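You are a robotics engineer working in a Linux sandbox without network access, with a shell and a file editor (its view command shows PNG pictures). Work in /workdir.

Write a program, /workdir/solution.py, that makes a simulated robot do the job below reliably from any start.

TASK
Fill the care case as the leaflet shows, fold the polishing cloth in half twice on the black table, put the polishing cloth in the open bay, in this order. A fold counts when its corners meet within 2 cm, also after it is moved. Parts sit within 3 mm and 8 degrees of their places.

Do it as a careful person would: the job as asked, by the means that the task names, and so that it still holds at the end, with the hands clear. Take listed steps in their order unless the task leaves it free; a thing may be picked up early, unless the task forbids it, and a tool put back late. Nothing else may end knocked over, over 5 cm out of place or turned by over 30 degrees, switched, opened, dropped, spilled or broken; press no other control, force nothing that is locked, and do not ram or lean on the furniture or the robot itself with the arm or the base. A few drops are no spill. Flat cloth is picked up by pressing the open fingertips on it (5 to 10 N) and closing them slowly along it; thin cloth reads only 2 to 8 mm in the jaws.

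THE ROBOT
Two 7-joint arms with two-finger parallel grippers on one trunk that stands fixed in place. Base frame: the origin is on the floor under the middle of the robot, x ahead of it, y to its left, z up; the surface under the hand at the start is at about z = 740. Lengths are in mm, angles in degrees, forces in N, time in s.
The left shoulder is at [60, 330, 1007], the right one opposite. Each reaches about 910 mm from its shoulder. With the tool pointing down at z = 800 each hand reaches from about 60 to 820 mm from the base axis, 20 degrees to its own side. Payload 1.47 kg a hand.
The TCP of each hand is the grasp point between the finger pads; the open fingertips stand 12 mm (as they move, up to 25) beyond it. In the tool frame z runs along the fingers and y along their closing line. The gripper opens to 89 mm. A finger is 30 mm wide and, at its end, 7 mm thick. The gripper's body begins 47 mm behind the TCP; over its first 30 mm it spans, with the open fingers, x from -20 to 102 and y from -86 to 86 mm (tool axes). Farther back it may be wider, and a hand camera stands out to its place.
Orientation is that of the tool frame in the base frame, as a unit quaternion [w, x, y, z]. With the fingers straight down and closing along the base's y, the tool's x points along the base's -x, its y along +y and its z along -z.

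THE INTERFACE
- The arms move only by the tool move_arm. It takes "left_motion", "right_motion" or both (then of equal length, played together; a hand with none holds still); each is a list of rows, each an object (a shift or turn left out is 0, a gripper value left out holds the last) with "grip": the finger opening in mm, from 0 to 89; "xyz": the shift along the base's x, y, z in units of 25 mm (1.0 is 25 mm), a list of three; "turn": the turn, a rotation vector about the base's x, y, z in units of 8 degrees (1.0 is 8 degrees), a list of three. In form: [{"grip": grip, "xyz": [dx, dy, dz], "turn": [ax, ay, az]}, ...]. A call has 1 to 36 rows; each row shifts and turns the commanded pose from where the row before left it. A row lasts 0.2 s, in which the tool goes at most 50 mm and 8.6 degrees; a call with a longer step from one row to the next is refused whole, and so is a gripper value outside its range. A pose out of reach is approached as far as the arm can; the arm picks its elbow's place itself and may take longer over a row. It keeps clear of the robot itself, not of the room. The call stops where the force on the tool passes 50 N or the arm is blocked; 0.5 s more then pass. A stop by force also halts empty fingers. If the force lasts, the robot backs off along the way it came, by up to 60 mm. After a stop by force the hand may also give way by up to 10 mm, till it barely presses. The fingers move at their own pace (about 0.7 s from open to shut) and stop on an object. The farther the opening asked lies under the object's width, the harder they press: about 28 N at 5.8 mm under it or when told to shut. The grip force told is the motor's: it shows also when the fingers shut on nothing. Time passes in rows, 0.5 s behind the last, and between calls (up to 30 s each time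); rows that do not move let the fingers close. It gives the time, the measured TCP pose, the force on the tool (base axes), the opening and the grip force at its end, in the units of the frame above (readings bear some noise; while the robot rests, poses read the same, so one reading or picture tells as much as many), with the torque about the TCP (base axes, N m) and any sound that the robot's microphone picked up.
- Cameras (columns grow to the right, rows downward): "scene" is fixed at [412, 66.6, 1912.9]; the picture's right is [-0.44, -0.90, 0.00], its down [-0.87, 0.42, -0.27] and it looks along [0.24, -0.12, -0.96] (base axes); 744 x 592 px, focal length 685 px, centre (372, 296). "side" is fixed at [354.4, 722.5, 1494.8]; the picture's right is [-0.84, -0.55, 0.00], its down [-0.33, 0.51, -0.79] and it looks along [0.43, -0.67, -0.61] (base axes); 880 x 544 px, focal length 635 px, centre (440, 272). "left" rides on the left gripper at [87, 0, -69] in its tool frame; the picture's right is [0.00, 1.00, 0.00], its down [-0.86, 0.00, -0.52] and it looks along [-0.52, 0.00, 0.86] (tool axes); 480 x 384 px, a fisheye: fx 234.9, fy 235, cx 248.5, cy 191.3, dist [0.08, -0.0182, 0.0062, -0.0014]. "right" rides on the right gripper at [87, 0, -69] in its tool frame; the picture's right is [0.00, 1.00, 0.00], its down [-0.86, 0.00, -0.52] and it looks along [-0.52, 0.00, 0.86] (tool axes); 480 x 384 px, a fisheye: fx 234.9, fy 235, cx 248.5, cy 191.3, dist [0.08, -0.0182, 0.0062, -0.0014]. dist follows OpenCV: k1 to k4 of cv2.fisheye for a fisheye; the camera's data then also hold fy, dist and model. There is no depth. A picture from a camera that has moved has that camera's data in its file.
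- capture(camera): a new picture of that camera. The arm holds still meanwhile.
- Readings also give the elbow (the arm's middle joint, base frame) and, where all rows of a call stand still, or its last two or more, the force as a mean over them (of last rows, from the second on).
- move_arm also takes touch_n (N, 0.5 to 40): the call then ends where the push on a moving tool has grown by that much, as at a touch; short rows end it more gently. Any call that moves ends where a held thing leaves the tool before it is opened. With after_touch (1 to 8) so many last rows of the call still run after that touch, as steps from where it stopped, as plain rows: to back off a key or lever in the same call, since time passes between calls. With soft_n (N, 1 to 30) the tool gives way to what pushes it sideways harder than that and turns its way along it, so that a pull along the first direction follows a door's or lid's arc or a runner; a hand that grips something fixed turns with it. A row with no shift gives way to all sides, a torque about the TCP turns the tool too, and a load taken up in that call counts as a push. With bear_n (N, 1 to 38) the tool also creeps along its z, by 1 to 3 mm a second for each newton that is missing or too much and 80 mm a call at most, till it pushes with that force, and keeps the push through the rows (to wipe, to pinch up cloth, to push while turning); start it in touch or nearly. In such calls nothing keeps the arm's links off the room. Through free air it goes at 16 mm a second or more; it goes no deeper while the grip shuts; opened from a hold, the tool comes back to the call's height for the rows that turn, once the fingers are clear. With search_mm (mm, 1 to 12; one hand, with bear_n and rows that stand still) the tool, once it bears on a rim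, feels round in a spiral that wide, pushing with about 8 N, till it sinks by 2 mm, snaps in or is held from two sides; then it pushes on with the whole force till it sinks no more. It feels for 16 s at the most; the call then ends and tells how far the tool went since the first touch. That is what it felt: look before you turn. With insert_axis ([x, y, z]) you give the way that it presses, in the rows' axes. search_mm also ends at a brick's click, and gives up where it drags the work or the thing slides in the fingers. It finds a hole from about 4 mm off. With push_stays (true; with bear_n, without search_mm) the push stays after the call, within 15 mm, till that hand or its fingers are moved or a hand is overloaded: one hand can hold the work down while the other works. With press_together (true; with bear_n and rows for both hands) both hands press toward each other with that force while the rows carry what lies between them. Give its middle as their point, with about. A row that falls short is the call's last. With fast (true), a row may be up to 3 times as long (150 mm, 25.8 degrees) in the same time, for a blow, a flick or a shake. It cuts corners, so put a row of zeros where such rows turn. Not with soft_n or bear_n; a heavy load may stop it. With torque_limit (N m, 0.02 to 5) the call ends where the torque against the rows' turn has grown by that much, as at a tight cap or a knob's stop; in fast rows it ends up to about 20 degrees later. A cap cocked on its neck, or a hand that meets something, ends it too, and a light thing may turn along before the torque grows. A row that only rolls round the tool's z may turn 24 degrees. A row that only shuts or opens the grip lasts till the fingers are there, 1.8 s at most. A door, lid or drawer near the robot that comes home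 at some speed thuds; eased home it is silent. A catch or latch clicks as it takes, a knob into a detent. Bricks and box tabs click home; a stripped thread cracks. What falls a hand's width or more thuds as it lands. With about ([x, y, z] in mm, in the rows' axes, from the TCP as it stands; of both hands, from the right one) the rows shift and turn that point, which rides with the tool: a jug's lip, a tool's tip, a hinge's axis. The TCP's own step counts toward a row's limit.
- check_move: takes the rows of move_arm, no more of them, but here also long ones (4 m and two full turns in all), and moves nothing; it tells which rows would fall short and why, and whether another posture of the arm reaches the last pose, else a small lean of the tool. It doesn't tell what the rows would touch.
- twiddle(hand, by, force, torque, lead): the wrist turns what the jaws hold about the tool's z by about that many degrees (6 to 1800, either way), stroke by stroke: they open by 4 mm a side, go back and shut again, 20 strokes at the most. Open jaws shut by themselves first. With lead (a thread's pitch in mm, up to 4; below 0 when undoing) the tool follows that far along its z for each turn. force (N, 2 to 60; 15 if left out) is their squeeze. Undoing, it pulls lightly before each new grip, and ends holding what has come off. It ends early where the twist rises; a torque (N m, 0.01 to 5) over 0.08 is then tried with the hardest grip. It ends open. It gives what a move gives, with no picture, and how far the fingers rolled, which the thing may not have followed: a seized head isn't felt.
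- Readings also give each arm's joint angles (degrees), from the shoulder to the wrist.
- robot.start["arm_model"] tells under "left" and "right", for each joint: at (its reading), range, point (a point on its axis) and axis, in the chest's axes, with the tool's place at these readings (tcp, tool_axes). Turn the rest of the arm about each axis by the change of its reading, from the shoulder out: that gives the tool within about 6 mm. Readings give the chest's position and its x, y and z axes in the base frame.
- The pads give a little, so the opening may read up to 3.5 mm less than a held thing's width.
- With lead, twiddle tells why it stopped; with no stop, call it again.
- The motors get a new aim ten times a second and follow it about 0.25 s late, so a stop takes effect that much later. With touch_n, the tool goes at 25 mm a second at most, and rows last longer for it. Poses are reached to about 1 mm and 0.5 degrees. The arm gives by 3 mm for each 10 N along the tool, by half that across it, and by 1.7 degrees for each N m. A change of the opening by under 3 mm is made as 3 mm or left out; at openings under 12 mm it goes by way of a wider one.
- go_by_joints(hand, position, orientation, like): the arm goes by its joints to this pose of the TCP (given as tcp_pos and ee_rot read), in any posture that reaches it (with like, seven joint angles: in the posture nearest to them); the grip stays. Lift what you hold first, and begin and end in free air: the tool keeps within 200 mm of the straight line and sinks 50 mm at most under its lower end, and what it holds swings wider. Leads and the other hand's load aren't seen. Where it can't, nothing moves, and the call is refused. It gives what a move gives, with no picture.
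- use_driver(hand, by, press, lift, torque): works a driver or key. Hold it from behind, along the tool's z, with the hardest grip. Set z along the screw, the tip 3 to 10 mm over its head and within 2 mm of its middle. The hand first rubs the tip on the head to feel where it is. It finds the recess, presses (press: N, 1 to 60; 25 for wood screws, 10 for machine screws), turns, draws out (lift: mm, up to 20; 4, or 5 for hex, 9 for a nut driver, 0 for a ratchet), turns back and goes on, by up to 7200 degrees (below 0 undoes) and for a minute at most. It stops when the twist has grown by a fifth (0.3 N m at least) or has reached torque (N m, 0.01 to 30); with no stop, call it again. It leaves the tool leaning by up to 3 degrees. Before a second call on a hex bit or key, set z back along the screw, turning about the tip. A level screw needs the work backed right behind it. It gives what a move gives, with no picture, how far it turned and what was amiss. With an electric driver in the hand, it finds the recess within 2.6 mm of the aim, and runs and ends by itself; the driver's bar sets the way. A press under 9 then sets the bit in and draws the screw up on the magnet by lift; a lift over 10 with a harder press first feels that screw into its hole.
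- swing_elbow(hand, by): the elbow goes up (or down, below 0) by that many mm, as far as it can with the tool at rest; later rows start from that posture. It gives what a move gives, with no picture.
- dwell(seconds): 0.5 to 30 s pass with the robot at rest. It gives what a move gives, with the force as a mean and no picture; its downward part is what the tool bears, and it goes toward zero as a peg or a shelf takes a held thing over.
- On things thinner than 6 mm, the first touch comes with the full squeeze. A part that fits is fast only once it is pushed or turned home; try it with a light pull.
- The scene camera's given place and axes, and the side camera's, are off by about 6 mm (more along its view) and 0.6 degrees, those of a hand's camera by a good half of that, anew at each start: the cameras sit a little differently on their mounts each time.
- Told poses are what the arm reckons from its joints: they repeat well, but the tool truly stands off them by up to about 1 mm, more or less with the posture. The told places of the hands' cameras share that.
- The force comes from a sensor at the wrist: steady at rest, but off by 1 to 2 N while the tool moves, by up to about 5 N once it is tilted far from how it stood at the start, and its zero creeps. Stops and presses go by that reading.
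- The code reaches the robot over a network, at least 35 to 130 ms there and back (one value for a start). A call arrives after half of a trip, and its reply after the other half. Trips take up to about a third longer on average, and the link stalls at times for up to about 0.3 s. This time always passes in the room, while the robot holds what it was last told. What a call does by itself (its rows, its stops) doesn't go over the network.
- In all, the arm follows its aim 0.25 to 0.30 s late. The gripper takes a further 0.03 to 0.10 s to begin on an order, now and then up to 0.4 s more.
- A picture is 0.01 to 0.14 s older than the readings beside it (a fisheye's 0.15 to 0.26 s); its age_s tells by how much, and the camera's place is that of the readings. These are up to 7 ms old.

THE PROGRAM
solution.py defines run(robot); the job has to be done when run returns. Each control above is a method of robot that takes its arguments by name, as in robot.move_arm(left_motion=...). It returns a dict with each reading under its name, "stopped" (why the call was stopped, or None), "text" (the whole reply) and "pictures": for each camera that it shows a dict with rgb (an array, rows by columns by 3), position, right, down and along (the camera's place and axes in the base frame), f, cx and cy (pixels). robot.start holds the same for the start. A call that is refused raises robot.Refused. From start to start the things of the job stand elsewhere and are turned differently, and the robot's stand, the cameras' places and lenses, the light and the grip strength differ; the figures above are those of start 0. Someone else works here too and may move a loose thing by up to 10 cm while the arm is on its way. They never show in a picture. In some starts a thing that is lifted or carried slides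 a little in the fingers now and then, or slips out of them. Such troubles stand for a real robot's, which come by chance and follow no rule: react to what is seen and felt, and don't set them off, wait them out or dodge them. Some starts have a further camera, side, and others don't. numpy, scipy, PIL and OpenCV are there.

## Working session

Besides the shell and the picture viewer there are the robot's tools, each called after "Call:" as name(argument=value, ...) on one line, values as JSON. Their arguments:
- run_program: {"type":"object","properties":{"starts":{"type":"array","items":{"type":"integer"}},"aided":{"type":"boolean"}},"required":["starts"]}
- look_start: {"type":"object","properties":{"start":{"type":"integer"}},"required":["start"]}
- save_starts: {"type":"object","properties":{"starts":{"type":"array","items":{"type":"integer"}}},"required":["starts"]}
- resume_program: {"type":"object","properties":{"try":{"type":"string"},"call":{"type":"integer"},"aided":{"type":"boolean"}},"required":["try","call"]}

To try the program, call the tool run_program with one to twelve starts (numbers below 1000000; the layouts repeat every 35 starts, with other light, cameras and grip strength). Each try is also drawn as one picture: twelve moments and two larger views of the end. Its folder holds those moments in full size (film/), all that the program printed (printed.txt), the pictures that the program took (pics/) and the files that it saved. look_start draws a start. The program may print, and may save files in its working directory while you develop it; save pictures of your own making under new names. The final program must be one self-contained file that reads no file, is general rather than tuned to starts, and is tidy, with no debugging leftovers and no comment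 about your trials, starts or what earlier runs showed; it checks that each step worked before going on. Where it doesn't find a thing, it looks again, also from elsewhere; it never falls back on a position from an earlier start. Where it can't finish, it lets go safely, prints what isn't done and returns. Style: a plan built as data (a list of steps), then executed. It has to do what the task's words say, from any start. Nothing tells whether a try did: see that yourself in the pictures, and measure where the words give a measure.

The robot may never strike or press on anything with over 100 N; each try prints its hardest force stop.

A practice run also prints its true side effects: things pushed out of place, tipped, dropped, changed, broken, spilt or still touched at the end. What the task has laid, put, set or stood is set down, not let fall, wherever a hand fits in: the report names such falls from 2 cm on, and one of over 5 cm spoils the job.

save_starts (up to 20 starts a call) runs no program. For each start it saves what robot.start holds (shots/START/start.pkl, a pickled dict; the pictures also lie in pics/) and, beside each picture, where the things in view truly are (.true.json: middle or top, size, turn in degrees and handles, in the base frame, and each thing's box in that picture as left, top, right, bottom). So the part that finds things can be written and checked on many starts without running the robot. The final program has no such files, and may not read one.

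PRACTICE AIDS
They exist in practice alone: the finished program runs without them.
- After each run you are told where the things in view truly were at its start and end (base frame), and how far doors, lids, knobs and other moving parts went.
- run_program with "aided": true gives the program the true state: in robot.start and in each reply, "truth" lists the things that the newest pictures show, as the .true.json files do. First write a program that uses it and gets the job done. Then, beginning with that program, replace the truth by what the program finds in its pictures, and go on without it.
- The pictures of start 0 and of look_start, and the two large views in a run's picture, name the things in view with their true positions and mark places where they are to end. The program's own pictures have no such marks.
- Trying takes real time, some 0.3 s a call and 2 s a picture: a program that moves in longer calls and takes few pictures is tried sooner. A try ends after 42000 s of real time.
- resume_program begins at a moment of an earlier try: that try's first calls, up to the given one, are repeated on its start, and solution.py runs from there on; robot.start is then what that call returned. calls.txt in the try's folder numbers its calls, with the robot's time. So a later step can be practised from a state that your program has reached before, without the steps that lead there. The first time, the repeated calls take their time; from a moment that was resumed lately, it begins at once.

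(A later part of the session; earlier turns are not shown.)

Call:
run_program(starts=[3,9,27,18,13,17,0,21,57,49,1,54], aided=true)

```text
start 3: the program ran to its end; ended at 1188 s after 570 calls; force stops 0; side effects: none; picture: runs/023_start3/film.png
truly, at the start (base frame, mm): care case middle [523.0, -184.0, 760.0], turned -2.0 degrees; groove wash bottle middle [438.0, 592.0, 789.0], turned -61.0 degrees; stylus drops vial middle [383.0, 299.0, 770.0], turned -146.0 degrees; bubble level middle [541.0, 310.0, 756.0], turned -108.0 degrees; singles adapter middle [752.0, 386.0, 759.0], turned 17.0 degrees; tip putty pot middle [669.0, 584.0, 760.0], turned -111.0 degrees; groove brush middle [492.0, 412.0, 759.0], turned 31.0 degrees; polishing cloth middle [500.0, 155.0, 756.0], its own corners [[479.0, 266.0, 741.0], [499.0, 169.0, 741.0], [604.0, 48.0, 741.0], [392.0, 105.0, 741.0]], 30% lying open; black table top [650.0, 80.0, 740.0], turned -90.0 degrees; open bay top [521.0, -244.0, 748.0], turned -2.0 degrees; care kit leaflet middle [801.0, 107.0, 873.0], turned -101.0 degrees
truly, at the end (base frame, mm): care case middle [523.0, -183.0, 760.0], turned -2.0 degrees; groove wash bottle middle [458.0, -51.0, 797.0], turned -123.0 degrees; stylus drops vial middle [445.0, -114.0, 778.0], turned -104.0 degrees; bubble level middle [528.0, -53.0, 764.0], turned -66.0 degrees; singles adapter middle [597.0, -56.0, 767.0], turned -106.0 degrees; tip putty pot middle [604.0, -120.0, 768.0], turned -121.0 degrees; groove brush middle [526.0, -117.0, 767.0], turned -2.0 degrees; polishing cloth middle [490.0, 206.0, 743.0], its own corners [[353.0, 44.0, 745.0], [324.0, 337.0, 741.0], [639.0, 360.0, 741.0], [622.0, 71.0, 741.0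]], 94% lying open; black table top [650.0, 80.0, 740.0], turned -90.0 degrees; open bay top [521.0, -244.0, 748.0], turned -2.0 degrees

start 9: the program ran to its end; ended at 1102 s after 501 calls; force stops 0; side effects: none; picture: runs/023_start9/film.png
truly, at the start (base frame, mm): care case middle [677.0, -228.0, 760.0], turned 2.0 degrees; groove wash bottle middle [582.0, 236.0, 789.0], turned 120.0 degrees; stylus drops vial middle [494.0, 360.0, 770.0], turned -30.0 degrees; bubble level middle [604.0, 407.0, 756.0], turned 157.0 degrees; singles adapter middle [782.0, 80.0, 759.0], turned -25.0 degrees; tip putty pot middle [759.0, 208.0, 760.0], turned -59.0 degrees; groove brush middle [763.0, 363.0, 759.0], turned 42.0 degrees; polishing cloth middle [614.0, 101.0, 764.0], its own corners [[581.0, 209.0, 742.0], [616.0, 95.0, 741.0], [710.0, 60.0, 750.0], [556.0, 139.0, 770.0]], 19% lying open; black table top [800.0, 30.0, 740.0], turned -90.0 degrees; open bay top [679.0, -289.0, 748.0], turned 2.0 degrees
truly, at the end (base frame, mm): care case middle [677.0, -228.0, 760.0], turned 2.0 degrees; groove wash bottle middle [602.0, -100.0, 797.0], turned 112.0 degrees; stylus drops vial middle [595.0, -165.0, 778.0], turned 5.0 degrees; bubble level middle [673.0, -98.0, 764.0], turned 164.0 degrees; singles adapter middle [744.0, -96.0, 767.0], turned -24.0 degrees; tip putty pot middle [753.0, -160.0, 768.0], turned -128.0 degrees; groove brush middle [675.0, -162.0, 767.0], turned 2.0 degrees; polishing cloth middle [619.0, 173.0, 742.0], its own corners [[692.0, 25.0, 741.0], [693.0, 320.0, 741.0], [693.0, 323.0, 743.0], [695.0, 29.0, 746.0]], 51% lying open; black table top [800.0, 30.0, 740.0], turned -90.0 degrees; open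 bay top [679.0, -289.0, 748.0], turned 2.0 degrees

start 27: the program ran to its end; ended at 1106 s after 499 calls; force stops 0; side effects: none; picture: runs/023_start27/film.png
truly, at the start (base frame, mm): care case middle [667.0, -274.0, 760.0], turned -9.0 degrees; groove wash bottle middle [529.0, 245.0, 789.0], turned -102.0 degrees; stylus drops vial middle [664.0, 399.0, 770.0], turned -89.0 degrees; bubble level middle [556.0, 338.0, 756.0], turned 89.0 degrees; singles adapter middle [811.0, 239.0, 759.0], turned 91.0 degrees; tip putty pot middle [519.0, 392.0, 760.0], turned 180.0 degrees; groove brush middle [748.0, 360.0, 759.0], turned 147.0 degrees; polishing cloth middle [600.0, 105.0, 756.0], its own corners [[579.0, 216.0, 741.0], [599.0, 119.0, 741.0], [704.0, -2.0, 741.0], [492.0, 55.0, 741.0]], 30% lying open; black table top [750.0, 30.0, 740.0], turned -90.0 degrees; open bay top [658.0, -335.0, 748.0], turned -9.0 degrees
truly, at the end (base frame, mm): care case middle [667.0, -274.0, 760.0], turned -9.0 degrees; groove wash bottle middle [618.0, -136.0, 797.0], turned -125.0 degrees; stylus drops vial middle [599.0, -197.0, 778.0], turned -147.0 degrees; bubble level middle [688.0, -146.0, 764.0], turned 131.0 degrees; singles adapter middle [757.0, -156.0, 767.0], turned 41.0 degrees; tip putty pot middle [755.0, -221.0, 768.0], turned 77.0 degrees; groove brush middle [678.0, -209.0, 767.0], turned 171.0 degrees; polishing cloth middle [491.0, 142.0, 746.0], its own corners [[445.0, 291.0, 741.0], [456.0, 2.0, 743.0], [456.0, -9.0, 742.0], [425.0, 278.0, 741.0]], 36% lying open; black table top [750.0, 30.0, 740.0], turned -90.0 degrees; open bay top [658.0, -335.0, 748.0], turned -9.0 degrees

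start 18: the program ran to its end; ended at 1163 s after 555 calls; force stops 0; side effects: none; picture: runs/023_start18/film.png
truly, at the start (base frame, mm): care case middle [626.0, -256.0, 760.0], turned -55.0 degrees; groove wash bottle middle [708.0, 340.0, 789.0], turned 88.0 degrees; stylus drops vial middle [494.0, 293.0, 770.0], turned -13.0 degrees; bubble level middle [613.0, 352.0, 756.0], turned -61.0 degrees; singles adapter middle [435.0, 277.0, 759.0], turned 166.0 degrees; tip putty pot middle [780.0, 224.0, 760.0], turned -170.0 degrees; groove brush middle [584.0, 488.0, 759.0], turned 28.0 degrees; polishing cloth middle [549.0, 130.0, 761.0], its own corners [[516.0, 244.0, 741.0], [554.0, 137.0, 741.0], [655.0, 49.0, 765.0], [514.0, 143.0, 753.0]], 21% lying open; black table top [700.0, 30.0, 740.0], turned -90.0 degrees; open bay top [576.0, -291.0, 748.0], turned -55.0 degrees
truly, at the end (base frame, mm): care case middle [624.0, -256.0, 760.0], turned -55.0 degrees; groove wash bottle middle [689.0, -124.0, 797.0], turned 31.0 degrees; stylus drops vial middle [632.0, -152.0, 778.0], turned -26.0 degrees; bubble level middle [731.0, -181.0, 764.0], turned -97.0 degrees; singles adapter middle [770.0, -238.0, 767.0], turned 82.0 degrees; tip putty pot middle [724.0, -281.0, 768.0], turned -176.0 degrees; groove brush middle [679.0, -218.0, 767.0], turned -55.0 degrees; polishing cloth middle [568.0, -301.0, 757.0], its own corners [[472.0, -275.0, 749.0], [481.0, -280.0, 766.0], [472.0, -264.0, 758.0], [472.0, -281.0, 750.0]], 25% lying open; black table top [700.0, 30.0, 740.0], turned -90.0 degrees; open bay top [574.0, -291.0, 748.0], turned -55.0 degrees

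start 13: the program ran to its end; ended at 1075 s after 483 calls; force stops 0; side effects: none; picture: runs/023_start13/film.png
truly, at the start (base frame, mm): care case middle [631.0, -365.0, 760.0], turned -139.0 degrees; groove wash bottle middle [671.0, 424.0, 789.0], turned 23.0 degrees; stylus drops vial middle [658.0, 188.0, 770.0], turned -42.0 degrees; bubble level middle [502.0, 407.0, 756.0], turned -62.0 degrees; singles adapter middle [397.0, 112.0, 759.0], turned -97.0 degrees; tip putty pot middle [599.0, 399.0, 760.0], turned 77.0 degrees; groove brush middle [428.0, 499.0, 759.0], turned -85.0 degrees; polishing cloth middle [602.0, 91.0, 757.0], its own corners [[580.0, 206.0, 741.0], [590.0, 96.0, 741.0], [710.0, 2.0, 741.0], [507.0, 62.0, 741.0]], 28% lying open; black table top [700.0, 30.0, 740.0], turned -90.0 degrees; open bay top [591.0, -318.0, 748.0], turned -139.0 degrees
truly, at the end (base frame, mm): care case middle [631.0, -365.0, 760.0], turned -139.0 degrees; groove wash bottle middle [769.0, -418.0, 797.0], turned -48.0 degrees; stylus drops vial middle [735.0, -363.0, 778.0], turned -113.0 degrees; bubble level middle [717.0, -464.0, 764.0], turned -179.0 degrees; singles adapter middle [663.0, -510.0, 767.0], turned -161.0 degrees; tip putty pot middle [616.0, -466.0, 768.0], turned 7.0 degrees; groove brush middle [675.0, -414.0, 767.0], turned -139.0 degrees; polishing cloth middle [608.0, -321.0, 758.0], its own corners [[587.0, -418.0, 755.0], [582.0, -419.0, 751.0], [582.0, -420.0, 749.0], [607.0, -413.0, 759.0]], 24% lying open; black table top [700.0, 30.0, 740.0], turned -90.0 degrees; open bay top [591.0, -319.0, 748.0], turned -139.0 degrees

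start 17: the program ran to its end; ended at 1140 s after 509 calls; force stops 0; side effects: none; picture: runs/023_start17/film.png
truly, at the start (base frame, mm): care case middle [609.0, -255.0, 760.0], turned -159.0 degrees; groove wash bottle middle [514.0, 216.0, 789.0], turned -42.0 degrees; stylus drops vial middle [452.0, 485.0, 770.0], turned -79.0 degrees; bubble level middle [828.0, 479.0, 756.0], turned -54.0 degrees; singles adapter middle [711.0, 575.0, 759.0], turned -159.0 degrees; tip putty pot middle [712.0, 376.0, 760.0], turned -46.0 degrees; groove brush middle [517.0, 434.0, 759.0], turned -180.0 degrees; polishing cloth middle [560.0, 131.0, 761.0], its own corners [[516.0, 269.0, 743.0], [556.0, 142.0, 741.0], [657.0, 45.0, 741.0], [505.0, 138.0, 761.0]], 28% lying open; black table top [750.0, 80.0, 740.0], turned -90.0 degrees; open bay top [587.0, -198.0, 748.0], turned -159.0 degrees
truly, at the end (base frame, mm): care case middle [609.0, -255.0, 760.0], turned -159.0 degrees; groove wash bottle middle [722.0, -350.0, 797.0], turned -80.0 degrees; stylus drops vial middle [708.0, -288.0, 778.0], turned -148.0 degrees; bubble level middle [656.0, -375.0, 764.0], turned -86.0 degrees; singles adapter middle [591.0, -401.0, 767.0], turned 122.0 degrees; tip putty pot middle [560.0, -345.0, 768.0], turned -118.0 degrees; groove brush middle [633.0, -316.0, 767.0], turned -159.0 degrees; polishing cloth middle [543.0, 174.0, 743.0], its own corners [[677.0, 23.0, 744.0], [666.0, 304.0, 744.0], [399.0, 323.0, 741.0], [395.0, 28.0, 741.0]], 87% lying open; black table top [750.0, 80.0, 740.0], turned -90.0 degrees; open bay top [587.0, -198.0, 748.0], turned -159.0 degrees

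start 0: the program ran to its end; ended at 1063 s after 455 calls; force stops 0; side effects: none; picture: runs/023_start0/film.png
truly, at the start (base frame, mm): care case middle [758.0, -396.0, 760.0], turned 158.0 degrees; groove wash bottle middle [469.0, 211.0, 789.0], turned 116.0 degrees; stylus drops vial middle [594.0, 289.0, 770.0], turned -48.0 degrees; bubble level middle [817.0, 415.0, 756.0], turned 175.0 degrees; singles adapter middle [726.0, 257.0, 759.0], turned -72.0 degrees; tip putty pot middle [594.0, 40.0, 760.0], turned -169.0 degrees; groove brush middle [570.0, 207.0, 759.0], turned 5.0 degrees; polishing cloth middle [684.0, 67.0, 761.0], its own corners [[615.0, 151.0, 741.0], [677.0, 60.0, 741.0], [824.0, 16.0, 746.0], [610.0, 63.0, 743.0]], 24% lying open; black table top [800.0, -70.0, 740.0], turned -90.0 degrees; open bay top [781.0, -339.0, 748.0], turned 158.0 degrees
truly, at the end (base frame, mm): care case middle [758.0, -396.0, 760.0], turned 158.0 degrees; groove wash bottle middle [775.0, -542.0, 797.0], turned 64.0 degrees; stylus drops vial middle [808.0, -486.0, 778.0], turned -125.0 degrees; bubble level middle [710.0, -516.0, 764.0], turned -160.0 degrees; singles adapter middle [645.0, -490.0, 767.0], turned -156.0 degrees; tip putty pot middle [662.0, -428.0, 768.0], turned 156.0 degrees; groove brush middle [734.0, -457.0, 767.0], turned -22.0 degrees; polishing cloth middle [647.0, 35.0, 745.0], its own corners [[507.0, 189.0, 741.0], [749.0, 180.0, 741.0], [781.0, -116.0, 741.0], [515.0, -125.0, 742.0]], 84% lying open; black table top [800.0, -70.0, 740.0], turned -90.0 degrees; open bay top [781.0, -339.0, 748.0], turned 158.0 degrees

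start 21: the program ran to its end; ended at 707 s after 334 calls; force stops 0; side effects: none; picture: runs/023_start21/film.png
truly, at the start (base frame, mm): care case middle [668.0, -547.0, 760.0], turned 53.0 degrees; groove wash bottle middle [515.0, 256.0, 789.0], turned -24.0 degrees; stylus drops vial middle [490.0, 3.0, 770.0], turned 3.0 degrees; bubble level middle [659.0, 22.0, 756.0], turned -173.0 degrees; singles adapter middle [687.0, 145.0, 759.0], turned -125.0 degrees; tip putty pot middle [421.0, 399.0, 760.0], turned -25.0 degrees; groove brush middle [508.0, 386.0, 759.0], turned 135.0 degrees; polishing cloth middle [569.0, -120.0, 759.0], its own corners [[542.0, -6.0, 741.0], [563.0, -103.0, 741.0], [674.0, -241.0, 741.0], [488.0, -124.0, 741.0]], 28% lying open; black table top [700.0, -120.0, 740.0], turned -90.0 degrees; open bay top [717.0, -583.0, 748.0], turned 53.0 degrees
truly, at the end (base frame, mm): care case middle [668.0, -547.0, 760.0], turned 53.0 degrees; groove wash bottle middle [522.0, -525.0, 797.0], turned -45.0 degrees; stylus drops vial middle [567.0, -572.0, 778.0], turned -48.0 degrees; bubble level middle [564.0, -469.0, 764.0], turned -135.0 degrees; singles adapter middle [605.0, -413.0, 767.0], turned -86.0 degrees; tip putty pot middle [662.0, -445.0, 768.0], turned -77.0 degrees; groove brush middle [616.0, -507.0, 767.0], turned -127.0 degrees; polishing cloth middle [712.0, -599.0, 757.0], its own corners [[612.0, -599.0, 755.0], [612.0, -600.0, 750.0], [612.0, -597.0, 749.0], [625.0, -615.0, 758.0]], 25% lying open; black table top [700.0, -120.0, 740.0], turned -90.0 degrees; open bay top [717.0, -583.0, 748.0], turned 53.0 degrees

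start 57: the program ran to its end; ended at 980 s after 457 calls; force stops 0; side effects: none; picture: runs/023_start57/film.png
truly, at the start (base frame, mm): care case middle [528.0, -340.0, 760.0], turned 113.0 degrees; groove wash bottle middle [385.0, 226.0, 789.0], turned 29.0 degrees; stylus drops vial middle [692.0, 294.0, 770.0], turned 89.0 degrees; bubble level middle [576.0, 281.0, 756.0], turned -16.0 degrees; singles adapter middle [348.0, 297.0, 759.0], turned 142.0 degrees; tip putty pot middle [585.0, 475.0, 760.0], turned 130.0 degrees; groove brush middle [728.0, 120.0, 759.0], turned -16.0 degrees; polishing cloth middle [500.0, 5.0, 756.0], its own corners [[479.0, 116.0, 741.0], [499.0, 19.0, 741.0], [604.0, -102.0, 741.0], [392.0, -45.0, 741.0]], 30% lying open; black table top [650.0, -70.0, 740.0], turned -90.0 degrees; open bay top [584.0, -316.0, 748.0], turned 113.0 degrees
truly, at the end (base frame, mm): care case middle [528.0, -340.0, 760.0], turned 113.0 degrees; groove wash bottle middle [436.0, -456.0, 797.0], turned -53.0 degrees; stylus drops vial middle [499.0, -440.0, 778.0], turned 12.0 degrees; bubble level middle [408.0, -391.0, 764.0], turned 161.0 degrees; singles adapter middle [381.0, -328.0, 767.0], turned -1.0 degrees; tip putty pot middle [437.0, -294.0, 768.0], turned 108.0 degrees; groove brush middle [468.0, -367.0, 767.0], turned -67.0 degrees; polishing cloth middle [571.0, -327.0, 759.0], its own corners [[490.0, -277.0, 749.0], [487.0, -283.0, 760.0], [487.0, -278.0, 755.0], [486.0, -277.0, 752.0]], 22% lying open; black table top [650.0, -70.0, 740.0], turned -90.0 degrees; open bay top [584.0, -316.0, 748.0], turned 113.0 degrees

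start 49: the program ran to its end; ended at 1065 s after 469 calls; force stops 0; side effects: none; picture: runs/023_start49/film.png
truly, at the start (base frame, mm): care case middle [563.0, -368.0, 760.0], turned -73.0 degrees; groove wash bottle middle [671.0, 210.0, 789.0], turned -76.0 degrees; stylus drops vial middle [515.0, 306.0, 770.0], turned 35.0 degrees; bubble level middle [682.0, 89.0, 756.0], turned -119.0 degrees; singles adapter middle [492.0, 33.0, 759.0], turned 92.0 degrees; tip putty pot middle [684.0, 273.0, 760.0], turned 158.0 degrees; groove brush middle [494.0, 202.0, 759.0], turned -130.0 degrees; polishing cloth middle [550.0, -45.0, 756.0], its own corners [[529.0, 66.0, 741.0], [548.0, -31.0, 741.0], [654.0, -152.0, 741.0], [442.0, -95.0, 741.0]], 30% lying open; black table top [700.0, -120.0, 740.0], turned -90.0 degrees; open bay top [505.0, -385.0, 748.0], turned -73.0 degrees
truly, at the end (base frame, mm): care case middle [563.0, -368.0, 760.0], turned -73.0 degrees; groove wash bottle middle [667.0, -263.0, 797.0], turned -74.0 degrees; stylus drops vial middle [603.0, -272.0, 778.0], turned -84.0 degrees; bubble level middle [688.0, -330.0, 764.0], turned -113.0 degrees; singles adapter middle [709.0, -397.0, 767.0], turned 77.0 degrees; tip putty pot middle [650.0, -424.0, 768.0], turned 103.0 degrees; groove brush middle [627.0, -348.0, 767.0], turned -73.0 degrees; polishing cloth middle [524.0, 1.0, 744.0], its own corners [[622.0, 155.0, 748.0], [650.0, -122.0, 741.0], [398.0, -159.0, 741.0], [374.0, 131.0, 752.0]], 78% lying open; black table top [700.0, -120.0, 740.0], turned -90.0 degrees; open bay top [505.0, -386.0, 748.0], turned -73.0 degrees

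start 1: the program ran to its end; ended at 1118 s after 515 calls; force stops 0; side effects: none; picture: runs/023_start1/film.png
truly, at the start (base frame, mm): care case middle [668.0, -293.0, 760.0], turned 107.0 degrees; groove wash bottle middle [569.0, 278.0, 789.0], turned 128.0 degrees; stylus drops vial middle [530.0, 510.0, 770.0], turned -6.0 degrees; bubble level middle [627.0, 426.0, 756.0], turned 90.0 degrees; singles adapter middle [445.0, 291.0, 759.0], turned -22.0 degrees; tip putty pot middle [752.0, 194.0, 760.0], turned 25.0 degrees; groove brush middle [443.0, 471.0, 759.0], turned -10.0 degrees; polishing cloth middle [600.0, 55.0, 756.0], its own corners [[579.0, 166.0, 741.0], [599.0, 69.0, 741.0], [704.0, -52.0, 741.0], [492.0, 5.0, 741.0]], 30% lying open; black table top [750.0, -20.0, 740.0], turned -90.0 degrees; open bay top [727.0, -275.0, 748.0], turned 107.0 degrees
truly, at the end (base frame, mm): care case middle [669.0, -293.0, 760.0], turned 107.0 degrees; groove wash bottle middle [565.0, -399.0, 797.0], turned 130.0 degrees; stylus drops vial middle [629.0, -389.0, 778.0], turned -101.0 degrees; bubble level middle [545.0, -331.0, 764.0], turned 112.0 degrees; singles adapter middle [524.0, -264.0, 767.0], turned 39.0 degrees; tip putty pot middle [583.0, -237.0, 768.0], turned -17.0 degrees; groove brush middle [606.0, -312.0, 767.0], turned 107.0 degrees; polishing cloth middle [554.0, 130.0, 744.0], its own corners [[472.0, 235.0, 741.0], [681.0, 259.0, 741.0], [682.0, -33.0, 746.0], [439.0, -17.0, 741.0]], 81% lying open; black table top [750.0, -20.0, 740.0], turned -90.0 degrees; open bay top [727.0, -275.0, 748.0], turned 107.0 degrees

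start 54: the program ran to its end; ended at 1189 s after 566 calls; force stops 0; side effects: none; picture: runs/023_start54/film.png
truly, at the start (base frame, mm): care case middle [640.0, -454.0, 760.0], turned -2.0 degrees; groove wash bottle middle [477.0, 209.0, 789.0], turned 117.0 degrees; stylus drops vial middle [657.0, 57.0, 770.0], turned 54.0 degrees; bubble level middle [743.0, 311.0, 756.0], turned 93.0 degrees; singles adapter middle [542.0, 293.0, 759.0], turned 30.0 degrees; tip putty pot middle [726.0, 223.0, 760.0], turned -143.0 degrees; groove brush middle [464.0, 132.0, 759.0], turned -29.0 degrees; polishing cloth middle [578.0, -32.0, 762.0], its own corners [[558.0, 91.0, 743.0], [582.0, -26.0, 741.0], [657.0, -80.0, 745.0], [522.0, -12.0, 741.0]], 21% lying open; black table top [750.0, -120.0, 740.0], turned -90.0 degrees; open bay top [638.0, -515.0, 748.0], turned -2.0 degrees
truly, at the end (base frame, mm): care case middle [635.0, -454.0, 760.0], turned -1.0 degrees; groove wash bottle middle [568.0, -322.0, 797.0], turned 71.0 degrees; stylus drops vial middle [557.0, -386.0, 778.0], turned 30.0 degrees; bubble level middle [639.0, -324.0, 764.0], turned -65.0 degrees; singles adapter middle [708.0, -325.0, 767.0], turned -2.0 degrees; tip putty pot middle [715.0, -390.0, 768.0], turned 147.0 degrees; groove brush middle [637.0, -388.0, 767.0], turned 179.0 degrees; polishing cloth middle [548.0, 8.0, 743.0], its own corners [[674.0, -153.0, 741.0], [446.0, -137.0, 754.0], [459.0, 163.0, 741.0], [679.0, 162.0, 744.0]], 77% lying open; black table top [750.0, -120.0, 740.0], turned -90.0 degrees; open bay top [634.0, -515.0, 748.0], turned -1.0 degrees
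```

```bash
cd /workdir; for s in 21 57 13 18; do echo "=== $s"; grep -v '^  ' runs/023_start$s/log.txt | cut -c1-200; done
```

```text
=== 21
CASE [-0.8, -0.6] near 341.6 345.0
DID find the parts t33 r92
DID seat the wash bottle t71 r208
DID seat the drops vial t113 r313
DID seat the bubble level t158 r421
DID seat the singles adapter t197 r523
DID seat the putty pot t271 r736
DID seat the groove brush t294 r806
DID seat the groove brush t344 r960
SEEN [57, 241, 134, 250] 0.28 true [99, 177, 220, 130, 270, 78] open 0.28 top 796.0 t355 r992
MIDDLE [522, 20] lane 0 bay [716, -584] 53
CHOSE ['l:c3/42 c0.0- l0', 'r:c2/42 c0.0- l0', 'left']
HANG 264 [2.4, 2.4]
SEEN [272, 290, 286, 283] 0.89 true [293, 287, 286, 274, 411, 395] open 0.89 top 758.0 t416 r1431
SMOOTH -1
SMOOTH 1
SEEN [294, 294, 309, 285] 0.96 true [298, 312, 287, 297, 429, 416] open 0.97 top 755.0 t436 r1493
SMOOTH -1
CHOSE ['l:c0/41 c0.0+ l0', 'r:c1/42 c0.0+ l0']
HANG 262 [2.8, 2.4]
SEEN [301, 291, 269, 289] 0.92 true [293, 271, 294, 304, 429, 391] open 0.92 top 760.0 t479 r1782
SMOOTH 1
SEEN [310, 290, 282, 291] 0.95 true [293, 284, 293, 313, 433, 401] open 0.95 top 755.0 t499 r1876
SMOOTH -1
SEEN [312, 288, 305, 294] 0.99 true [290, 308, 296, 315, 436, 418] open 0.99 top 751.0 t518 r1946
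SMOOTH 1
SEEN [312, 294, 315, 292] 1.0 true [296, 317, 295, 315, 436, 429] open 1.0 top 745.0 t537 r2011
DID fold the cloth t565 r2217
SEEN [156, 299, 155, 297] 0.51 true [296, 6, 295, 7, 301, 290] open 0.52 top 748.0 t576 r2244
PAIRS top-bottom [(-127, [2, 5, 2]), (169, [3, 6, 3])]
SLID (2,)
SEEN [298, 152, 292, 155] 0.5 true [293, 7, 293, 7, 299, 287] open 0.5 top 749.0 t592 r2323
PAIRS top-bottom [(74, [-6, 2, 3]), (82, [-6, 2, 2])]
SLID (2,)
SEEN [295, 149, 290, 155] 0.5 true [293, 8, 293, 7, 300, 286] open 0.51 top 748.0 t606 r2380
PAIRS top-bottom [(76, [-7, 2, 1]), (81, [-7, 3, 2])]
OVERHANGS [[-13, 77], [278, 80], [280, -75], [-18, -81]] near 342.1
OVERHANGS [[-13, 77], [278, 80], [280, -75], [-18, -81]] near 342.1
CLAMP (0, 32.0) {'right': ([-2, 90], 3.2)} [[-22, 76, 22], [269, 80, 3], [275, 77, 1], [-17, 72, 15]]
FAR [[581.4, 74.6], [583.2, -78.9]] [[442.0, 76.0, 892.0], [578.0, 77.0, 743.0], [583.0, 76.0, 741.0], [440.0, 71.0, 879.0]] [442, -2, 874]
DID fold the cloth again t627 r2538
SEEN [151, 151, 143, 158] 0.25 true [7, 5, 24, 20, 6, 19] open 0.26 top 760.0 t631 r2549
Q rel [[5, -3, 2], [3, 3, -2], [8, 1, -2], [-15, -1, 2]] max 24
SLID (4,)
SEEN [145, 155, 152, 151] 0.25 true [5, 6, 26, 21, 7, 20] open 0.26 top 758.0 t650 r2701
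Q rel [[-4, 3, 1], [-3, -2, -1], [-9, 0, -2], [17, 0, 2]] max 26
SLID (4,)
SEEN [140, 155, 156, 150] 0.25 true [6, 7, 25, 20, 9, 20] open 0.26 top 757.0 t666 r2801
Q rel [[-4, 3, 2], [-3, -2, -1], [-8, 0, -5], [16, 0, 3]] max 25
OVERHANGS [[-14, 79], [128, 79], [134, -75], [-20, -76]] near 341.9
OVERHANGS [[-14, 79], [128, 79], [134, -75], [-20, -76]] near 341.9
LANDINGS [(90.0, 90, 53, [12, -9]), (-90.0, 90, -127, [12, -9])]
CLAMP (0, 32.0) {'right': ([-41, 90], 4.4)} [[-14, -72, 28], [-17, -75, 24], [-24, -70, 19], [-5, -75, 16]]
DID put the cloth in the bay t699 r3134
SEEN [150, 132, 161, 149] 0.26 true [5, 3, 24, 21, 6, 21] open 0.25 top 779.0 t704 r3145
Q rel [[-3, 4, 2], [-3, 3, -3], [-3, 6, -4], [10, -12, 5]] max 24
SAYS All done.
=== 57
CASE [-0.7, -0.8] near 296.3 295.0
DID find the parts t33 r93
DID seat the wash bottle t71 r206
DID seat the drops vial t103 r273
DID seat the drops vial t150 r389
DID seat the bubble level t202 r517
DID seat the singles adapter t238 r629
DID seat the putty pot t277 r738
DID seat the putty pot t331 r895
DID seat the groove brush t359 r976
DID seat the groove brush t407 r1103
SEEN [19, 264, 122, 269] 0.29 true [99, 160, 220, 183, 251, 125] open 0.3 top 792.0 t414 r1122
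MIDDLE [476, 59] lane 0 bay [583, -317] 113
CHOSE ['l:c2/42 c0.0+ l0', 'r:c3/46 c0.6+ l0', 'left']
HANG 220 [2.4, 2.9]
SEEN [271, 269, 287, 289] 0.85 true [292, 272, 270, 290, 409, 385] open 0.86 top 768.0 t474 r1555
CHOSE ['l:c1/41 c0.0- l0', 'r:c0/41 c0.0- l0']
HANG 261 [2.4, 2.4]
SEEN [266, 281, 262, 290] 0.83 true [291, 269, 284, 265, 401, 383] open 0.83 top 759.0 t518 r1857
CHOSE ['l:c2/43 c0.0+ l0', 'r:c3/41 c0.0+ l0']
HANG 257 [2.4, 2.9]
SEEN [239, 291, 253, 296] 0.82 true [298, 242, 290, 255, 395, 375] open 0.83 top 771.0 t560 r2114
CHOSE ['l:c1/42 c0.0- l0', 'r:c0/40 c0.0- l0']
HANG 261 [2.4, 2.4]
SEEN [263, 291, 264, 292] 0.86 true [296, 266, 294, 267, 406, 389] open 0.86 top 758.0 t604 r2398
CHOSE ['l:c2/44 c0.0+ l0', 'r:c3/42 c0.0+ l0']
HANG 260 [2.4, 3.6]
SEEN [263, 289, 246, 295] 0.82 true [296, 265, 292, 248, 399, 381] open 0.82 top 762.0 t646 r2700
CHOSE ['l:c1/42 c0.0- l0', 'r:c0/40 c0.0- l0']
HANG 263 [2.4, 2.4]
SEEN [270, 291, 240, 286] 0.79 true [288, 274, 294, 243, 382, 396] open 0.8 top 768.0 t689 r3062
CHOSE ['l:c2/42 c0.0+ l0', 'r:c3/42 c0.0+ l0']
HANG 261 [2.4, 10.3]
SEEN [272, 283, 261, 294] 0.83 true [296, 276, 285, 264, 400, 392] open 0.84 top 765.0 t727 r3275
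CHOSE ['l:c1/41 c0.0- l0', 'r:c0/42 c0.0- l0']
HANG 260 [2.4, 2.4]
SEEN [272, 292, 268, 289] 0.87 true [293, 276, 295, 270, 403, 400] open 0.88 top 762.0 t766 r3569
SMOOTH -1
SEEN [289, 291, 294, 294] 0.94 true [298, 293, 296, 296, 424, 413] open 0.94 top 756.0 t785 r3662
SMOOTH 1
SEEN [314, 292, 308, 296] 1.01 true [297, 317, 296, 311, 432, 431] open 1.0 top 746.0 t805 r3748
SMOOTH -1
DID fold the cloth t829 r3957
SEEN [155, 296, 153, 297] 0.51 true [297, 3, 296, 4, 299, 294] open 0.52 top 750.0 t839 r3981
PAIRS top-bottom [(-87, [2, 3, 2]), (209, [1, 2, 2])]
SLID (2,)
SEEN [294, 153, 293, 154] 0.5 true [296, 2, 294, 4, 297, 293] open 0.51 top 749.0 t855 r4086
PAIRS top-bottom [(74, [-1, 1, 2]), (84, [-3, 2, 2])]
SLID (2,)
SEEN [291, 151, 291, 149] 0.5 true [296, 2, 295, 4, 298, 293] open 0.51 top 750.0 t869 r4149
PAIRS top-bottom [(77, [-3, 2, 2]), (79, [-2, 0, 1])]
OVERHANGS [[-18, 79], [280, 78], [280, -78], [-15, -79]] near 290.9
OVERHANGS [[-18, 79], [280, 78], [280, -78], [-15, -79]] near 290.9
CLAMP (0, 32.0) {'left': ([60, 90], 2.9), 'right': ([-60, -90], 2.9)} [[271, 75, 1], [-13, 75, 24], [-15, 75, 29], [268, 77, 3]]
FAR [[549.2, 77.4], [551.3, -78.3]] [[550.0, 77.0, 741.0], [406.0, 75.0, 893.0], [407.0, 76.0, 897.0], [547.0, 79.0, 743.0]] [406, -60, 875]
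DID fold the cloth again t894 r4396
SEEN [145, 153, 144, 155] 0.25 true [9, 7, 4, 2, 4, 8] open 0.27 top 754.0 t904 r4425
Q rel [[2, 1, -2], [-4, -1, 4], [2, -1, 0], [0, 2, -2]] max 9
SLID (4,)
SEEN [142, 156, 144, 152] 0.24 true [12, 8, 3, 4, 4, 9] open 0.26 top 754.0 t924 r4593
Q rel [[-4, 1, -3], [6, 0, 4], [-1, 1, 0], [-1, -1, -2]] max 12
SLID (4,)
SEEN [142, 153, 137, 169] 0.25 true [15, 7, 2, 8, 10, 8] open 0.26 top 754.0 t940 r4672
Q rel [[-2, 0, -8], [5, 0, 5], [-1, 0, 2], [-1, -1, 0]] max 15
OVERHANGS [[-16, 80], [127, 80], [129, -77], [-18, -75]] near 290.9
OVERHANGS [[-16, 80], [127, 80], [129, -77], [-18, -75]] near 290.9
LANDINGS [(90.0, 0, 23, [8, -18]), (-90.0, -180, 23, [-8, 18])]
CLAMP (0, 32.0) {'right': ([-40, 90], 4.3)} [[-23, -66, 17], [-6, -69, 30], [-8, -69, 32], [-18, -72, 24]]
DID put the cloth in the bay t970 r4934
SEEN [121, 125, 141, 145] 0.22 true [13, 7, 3, 5, 7, 10] open 0.22 top 783.0 t974 r4941
Q rel [[2, 2, -5], [0, -4, 6], [0, 1, 1], [-2, 2, -2]] max 13
SAYS All done.
=== 13
CASE [-0.7, 0.4] near 344.0 345.0
DID find the parts t34 r94
DID seat the wash bottle t65 r184
DID seat the wash bottle t106 r274
DID seat the drops vial t149 r385
DID seat the bubble level t181 r470
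DID seat the bubble level t237 r632
DID seat the singles adapter t274 r733
DID seat the putty pot t304 r820
DID seat the putty pot t357 r974
DID seat the groove brush t383 r1047
DID seat the groove brush t433 r1183
SEEN [192, 250, 137, 129] 0.28 true [123, 152, 212, 177, 248, 90] open 0.28 top 794.0 t444 r1214
MIDDLE [524, 67] lane 0 bay [590, -318] -139
CHOSE ['l:c3/42 c0.0- l0', 'r:c2/45 c0.0- l0', 'left']
HANG 256 [2.3, 2.3]
SEEN [266, 293, 232, 291] 0.8 true [295, 235, 294, 269, 390, 385] open 0.8 top 765.0 t508 r1657
CHOSE ['l:c0/42 c0.0+ l0', 'r:c1/44 c0.0+ l0']
HANG 263 [2.3, 2.3]
SEEN [269, 287, 266, 293] 0.85 true [290, 267, 296, 273, 409, 388] open 0.86 top 768.0 t558 r1999
CHOSE ['l:c3/41 c0.0- l0', 'r:c2/42 c0.0- l0']
HANG 262 [2.3, 2.3]
SEEN [268, 289, 273, 284] 0.85 true [294, 275, 286, 272, 407, 390] open 0.85 top 763.0 t603 r2263
CHOSE ['l:c0/43 c0.0+ l0', 'r:c1/44 c0.0+ l0']
HANG 261 [2.3, 2.3]
SEEN [264, 294, 253, 294] 0.84 true [296, 257, 295, 268, 405, 385] open 0.86 top 767.0 t647 r2571
CHOSE ['l:c3/40 c0.0- l0', 'r:c2/42 c0.0- l0']
HANG 264 [2.3, 2.3]
SEEN [269, 292, 272, 288] 0.86 true [296, 275, 290, 272, 407, 395] open 0.87 top 758.0 t691 r2925
CHOSE ['l:c0/42 c0.0+ l0', 'r:c1/43 c0.0+ l0']
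HANG 261 [2.3, 2.3]
SEEN [275, 292, 237, 293] 0.83 true [294, 239, 295, 280, 406, 378] open 0.84 top 759.0 t735 r3247
CHOSE ['l:c3/41 c0.0- l0', 'r:c2/42 c0.0- l0']
HANG 261 [2.3, 2.3]
SEEN [268, 292, 268, 289] 0.86 true [295, 271, 292, 271, 402, 397] open 0.88 top 756.0 t774 r3542
CHOSE ['l:c0/43 c0.0+ l0', 'r:c1/43 c0.0+ l0']
HANG 261 [2.3, 2.3]
SEEN [240, 289, 275, 293] 0.83 true [290, 281, 296, 243, 391, 395] open 0.84 top 761.0 t820 r3945
CHOSE ['l:c3/41 c0.0- l0', 'r:c2/42 c0.0- l0']
HANG 263 [2.3, 2.3]
SEEN [270, 290, 273, 289] 0.87 true [295, 275, 291, 274, 405, 398] open 0.89 top 755.0 t863 r4270
SMOOTH -1
SEEN [302, 293, 299, 293] 0.97 true [295, 304, 295, 305, 427, 421] open 0.98 top 753.0 t883 r4362
SMOOTH 1
SEEN [314, 293, 314, 292] 1.01 true [297, 316, 295, 317, 434, 433] open 1.0 top 745.0 t903 r4463
DID fold the cloth t930 r4673
SEEN [154, 297, 156, 295] 0.51 true [297, 4, 296, 5, 300, 293] open 0.53 top 746.0 t941 r4696
PAIRS top-bottom [(-81, [3, 3, 1]), (216, [1, 4, 2])]
SLID (2,)
SEEN [293, 152, 293, 154] 0.5 true [294, 6, 294, 4, 298, 290] open 0.51 top 749.0 t957 r4775
PAIRS top-bottom [(82, [-4, 0, 2]), (93, [-4, 4, 1])]
SLID (2,)
SEEN [288, 153, 288, 157] 0.5 true [294, 5, 292, 6, 297, 289] open 0.52 top 748.0 t971 r4840
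PAIRS top-bottom [(78, [-5, 1, 4]), (81, [-3, 4, 1])]
OVERHANGS [[-17, 79], [278, 80], [279, -75], [-18, -80]] near 340.2
OVERHANGS [[-17, 79], [278, 80], [279, -75], [-18, -80]] near 340.2
CLAMP (0, 32.0) {'right': ([14, 90], 3.2)} [[-23, 77, 22], [270, 81, 2], [274, 77, 1], [-22, 74, 10]]
FAR [[584.3, 83.2], [588.4, -71.3]] [[450.0, 77.0, 896.0], [581.0, 84.0, 742.0], [584.0, 80.0, 741.0], [448.0, 75.0, 884.0]] [443, 14, 875]
DID fold the cloth again t993 r5012
SEEN [148, 153, 144, 158] 0.25 true [4, 5, 21, 14, 7, 18] open 0.26 top 759.0 t997 r5022
Q rel [[1, 0, 0], [4, 2, -2], [7, -2, -2], [-13, 0, 4]] max 21
SLID (4,)
SEEN [145, 156, 153, 152] 0.26 true [6, 5, 29, 19, 10, 25] open 0.27 top 761.0 t1018 r5172
Q rel [[-1, 0, 1], [-6, 1, -2], [-9, 5, -3], [17, -6, 4]] max 29
SLID (4,)
SEEN [144, 154, 153, 157] 0.26 true [7, 4, 29, 20, 10, 25] open 0.27 top 760.0 t1034 r5246
Q rel [[-2, 1, 2], [-6, 1, -4], [-9, 4, -5], [16, -6, 6]] max 29
OVERHANGS [[-15, 80], [128, 79], [135, -75], [-21, -83]] near 340.5
OVERHANGS [[-15, 80], [128, 79], [135, -75], [-21, -83]] near 340.5
LANDINGS [(90.0, 0, 131, [15, 13]), (-90.0, 0, -49, [15, 13])]
CLAMP (0, 32.0) {'right': ([-48, 90], 4.9)} [[-11, -75, 24], [-14, -73, 27], [-15, -71, 26], [-3, -82, 14]]
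DID put the cloth in the bay t1066 r5493
SEEN [123, 162, 156, 148] 0.26 true [6, 2, 28, 21, 8, 27] open 0.24 top 783.0 t1072 r5507
Q rel [[-2, 0, 2], [-8, -2, -2], [-8, -2, -4], [18, 4, 6]] max 28
SAYS All done.
=== 18
CASE [-1.3, 0.7] near 338.8 345.0
DID find the parts t34 r92
DID seat the wash bottle t65 r186
DID seat the wash bottle t112 r302
DID seat the drops vial t158 r417
DID seat the bubble level t196 r520
DID seat the bubble level t260 r712
DID seat the singles adapter t296 r816
SAYS seat the putty pot: stopped in row 8 (left hand): the held thing left the tool; the commanded pose is now the measured one
DID seat the putty pot t325 r896
DID seat the putty pot t372 r1031
DID seat the putty pot t412 r1161
DID seat the putty pot t455 r1281
DID seat the groove brush t479 r1351
DID seat the groove brush t529 r1476
DID seat the groove brush t573 r1600
SEEN [17, 241, 122, 233] 0.21 true [114, 129, 163, 102, 234, 42] open 0.21 top 797.0 t582 r1624
MIDDLE [519, 163] lane 65 bay [572, -289] -55
CHOSE ['l:c0/30 c0.0+ l0', 'r:c1/49 c0.0+ l0']
HANG 138 [4.4, 5.2]
SEEN [125, 249, 83, 188] 0.26 true [129, 166, 95, 178, 261, 71] open 0.27 top 790.0 t621 r2009
CHOSE ['l:c3/41 c0.0- l0', 'r:c2/80 c0.0- l0', 'left']
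HANG 115 [2.3, 4.0]
SEEN [243, 111, 215, 157] 0.32 true [101, 162, 79, 245, 211, 224] open 0.33 top 779.0 t676 r2458
CHOSE ['l:c0/42 c0.0- l0', 'r:c2/37 c0.0- l0', 'right']
HANG 242 [4.0, 2.3]
SEEN [183, 308, 211, 294] 0.68 true [184, 310, 243, 237, 356, 331] open 0.69 top 773.0 t728 r3008
CHOSE ['l:c1/38 c0.0+ l0', 'r:c2/44 c0.0+ l0']
HANG 285 [2.1, 2.3]
SEEN [255, 313, 269, 311] 0.9 true [249, 305, 273, 313, 414, 394] open 0.9 top 765.0 t774 r3329
SMOOTH 1
SEEN [259, 310, 287, 310] 0.93 true [250, 296, 290, 312, 424, 388] open 0.93 top 757.0 t794 r3428
SMOOTH -1
SEEN [257, 312, 290, 311] 0.93 true [249, 295, 293, 316, 423, 392] open 0.91 top 765.0 t814 r3512
SMOOTH 1
SEEN [258, 311, 288, 311] 0.93 true [250, 294, 290, 313, 422, 389] open 0.92 top 756.0 t834 r3601
CHOSE ['l:c2/41 c0.0+ l0', 'r:c3/45 c0.0+ l0', 'left']
HANG 263 [2.3, 2.3]
SEEN [255, 275, 273, 281] 0.81 true [282, 253, 277, 274, 394, 374] open 0.81 top 773.0 t894 r4110
CHOSE ['l:c1/37 c0.0- l0', 'r:c0/40 c0.0- l0']
HANG 243 [2.3, 2.3]
SEEN [303, 287, 297, 287] 0.95 true [287, 304, 290, 301, 422, 414] open 0.96 top 755.0 t934 r4399
SMOOTH -1
SEEN [306, 286, 310, 290] 0.98 true [292, 308, 290, 314, 433, 419] open 0.98 top 749.0 t954 r4517
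SMOOTH 1
SEEN [311, 290, 314, 290] 0.99 true [292, 309, 297, 318, 434, 425] open 1.0 top 749.0 t974 r4604
SMOOTH -1
SEEN [306, 290, 313, 295] 0.99 true [293, 308, 294, 318, 435, 423] open 0.99 top 749.0 t995 r4695
DID fold the cloth t1018 r4878
SEEN [155, 301, 152, 294] 0.51 true [298, 7, 295, 9, 304, 289] open 0.52 top 753.0 t1028 r4904
PAIRS top-bottom [(18, [3, 9, 0]), (313, [1, 6, 4])]
SLID (2,)
SEEN [296, 153, 294, 153] 0.5 true [294, 5, 290, 9, 299, 285] open 0.51 top 751.0 t1044 r4978
PAIRS top-bottom [(182, [-5, -1, 2]), (185, [-9, 3, 0])]
SLID (2,)
SEEN [288, 151, 298, 145] 0.49 true [288, 10, 287, 10, 297, 278] open 0.5 top 751.0 t1059 r5040
PAIRS top-bottom [(142, [-9, 2, 5]), (150, [-10, 3, 0])]
OVERHANGS [[-15, 79], [276, 83], [276, -75], [-17, -78]] near 341.9
OVERHANGS [[-16, 79], [276, 83], [276, -75], [-17, -78]] near 342.1
CLAMP (1, 32.0) {'right': ([81, 90], 2.7)} [[271, 82, 1], [-23, 70, 8], [-24, 76, 25], [262, 85, 1]]
FAR [[559.0, 146.1], [558.5, -15.6]] [[559.0, 147.0, 741.0], [386.0, 128.0, 883.0], [399.0, 140.0, 895.0], [549.0, 150.0, 741.0]] [410, 81, 873]
DID fold the cloth again t1082 r5222
SEEN [151, 150, 144, 156] 0.25 true [23, 21, 20, 9, 12, 23] open 0.27 top 763.0 t1086 r5234
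Q rel [[2, 4, -6], [-6, -7, 13], [10, -4, -1], [-6, 7, -5]] max 23
SLID (4,)
SEEN [144, 156, 150, 154] 0.25 true [22, 22, 18, 8, 12, 21] open 0.26 top 765.0 t1107 r5381
Q rel [[-2, -4, -6], [7, 6, 12], [-10, 4, -1], [5, -6, -5]] max 22
SLID (4,)
SEEN [143, 156, 155, 156] 0.25 true [20, 20, 19, 8, 12, 19] open 0.26 top 765.0 t1123 r5466
Q rel [[-1, -3, -6], [6, 5, 11], [-10, 4, -1], [6, -6, -5]] max 20
OVERHANGS [[-16, 78], [127, 83], [132, -72], [-22, -83]] near 342.5
OVERHANGS [[-16, 78], [127, 83], [132, -72], [-22, -83]] near 342.5
LANDINGS [(90.0, 180, 35, [11, -16]), (-90.0, 0, 35, [-11, 16])]
CLAMP (0, 32.0) {'right': ([17, 90], 6.7)} [[-17, -79, 11], [-5, -74, 23], [-19, -73, 27], [-12, -81, 9]]
DID put the cloth in the bay t1156 r5745
SEEN [145, 141, 161, 157] 0.27 true [20, 20, 19, 6, 14, 18] open 0.25 top 773.0 t1160 r5753
Q rel [[-2, 0, -7], [7, -5, 10], [-2, 11, 2], [-2, -6, -6]] max 20
SAYS All done.
```

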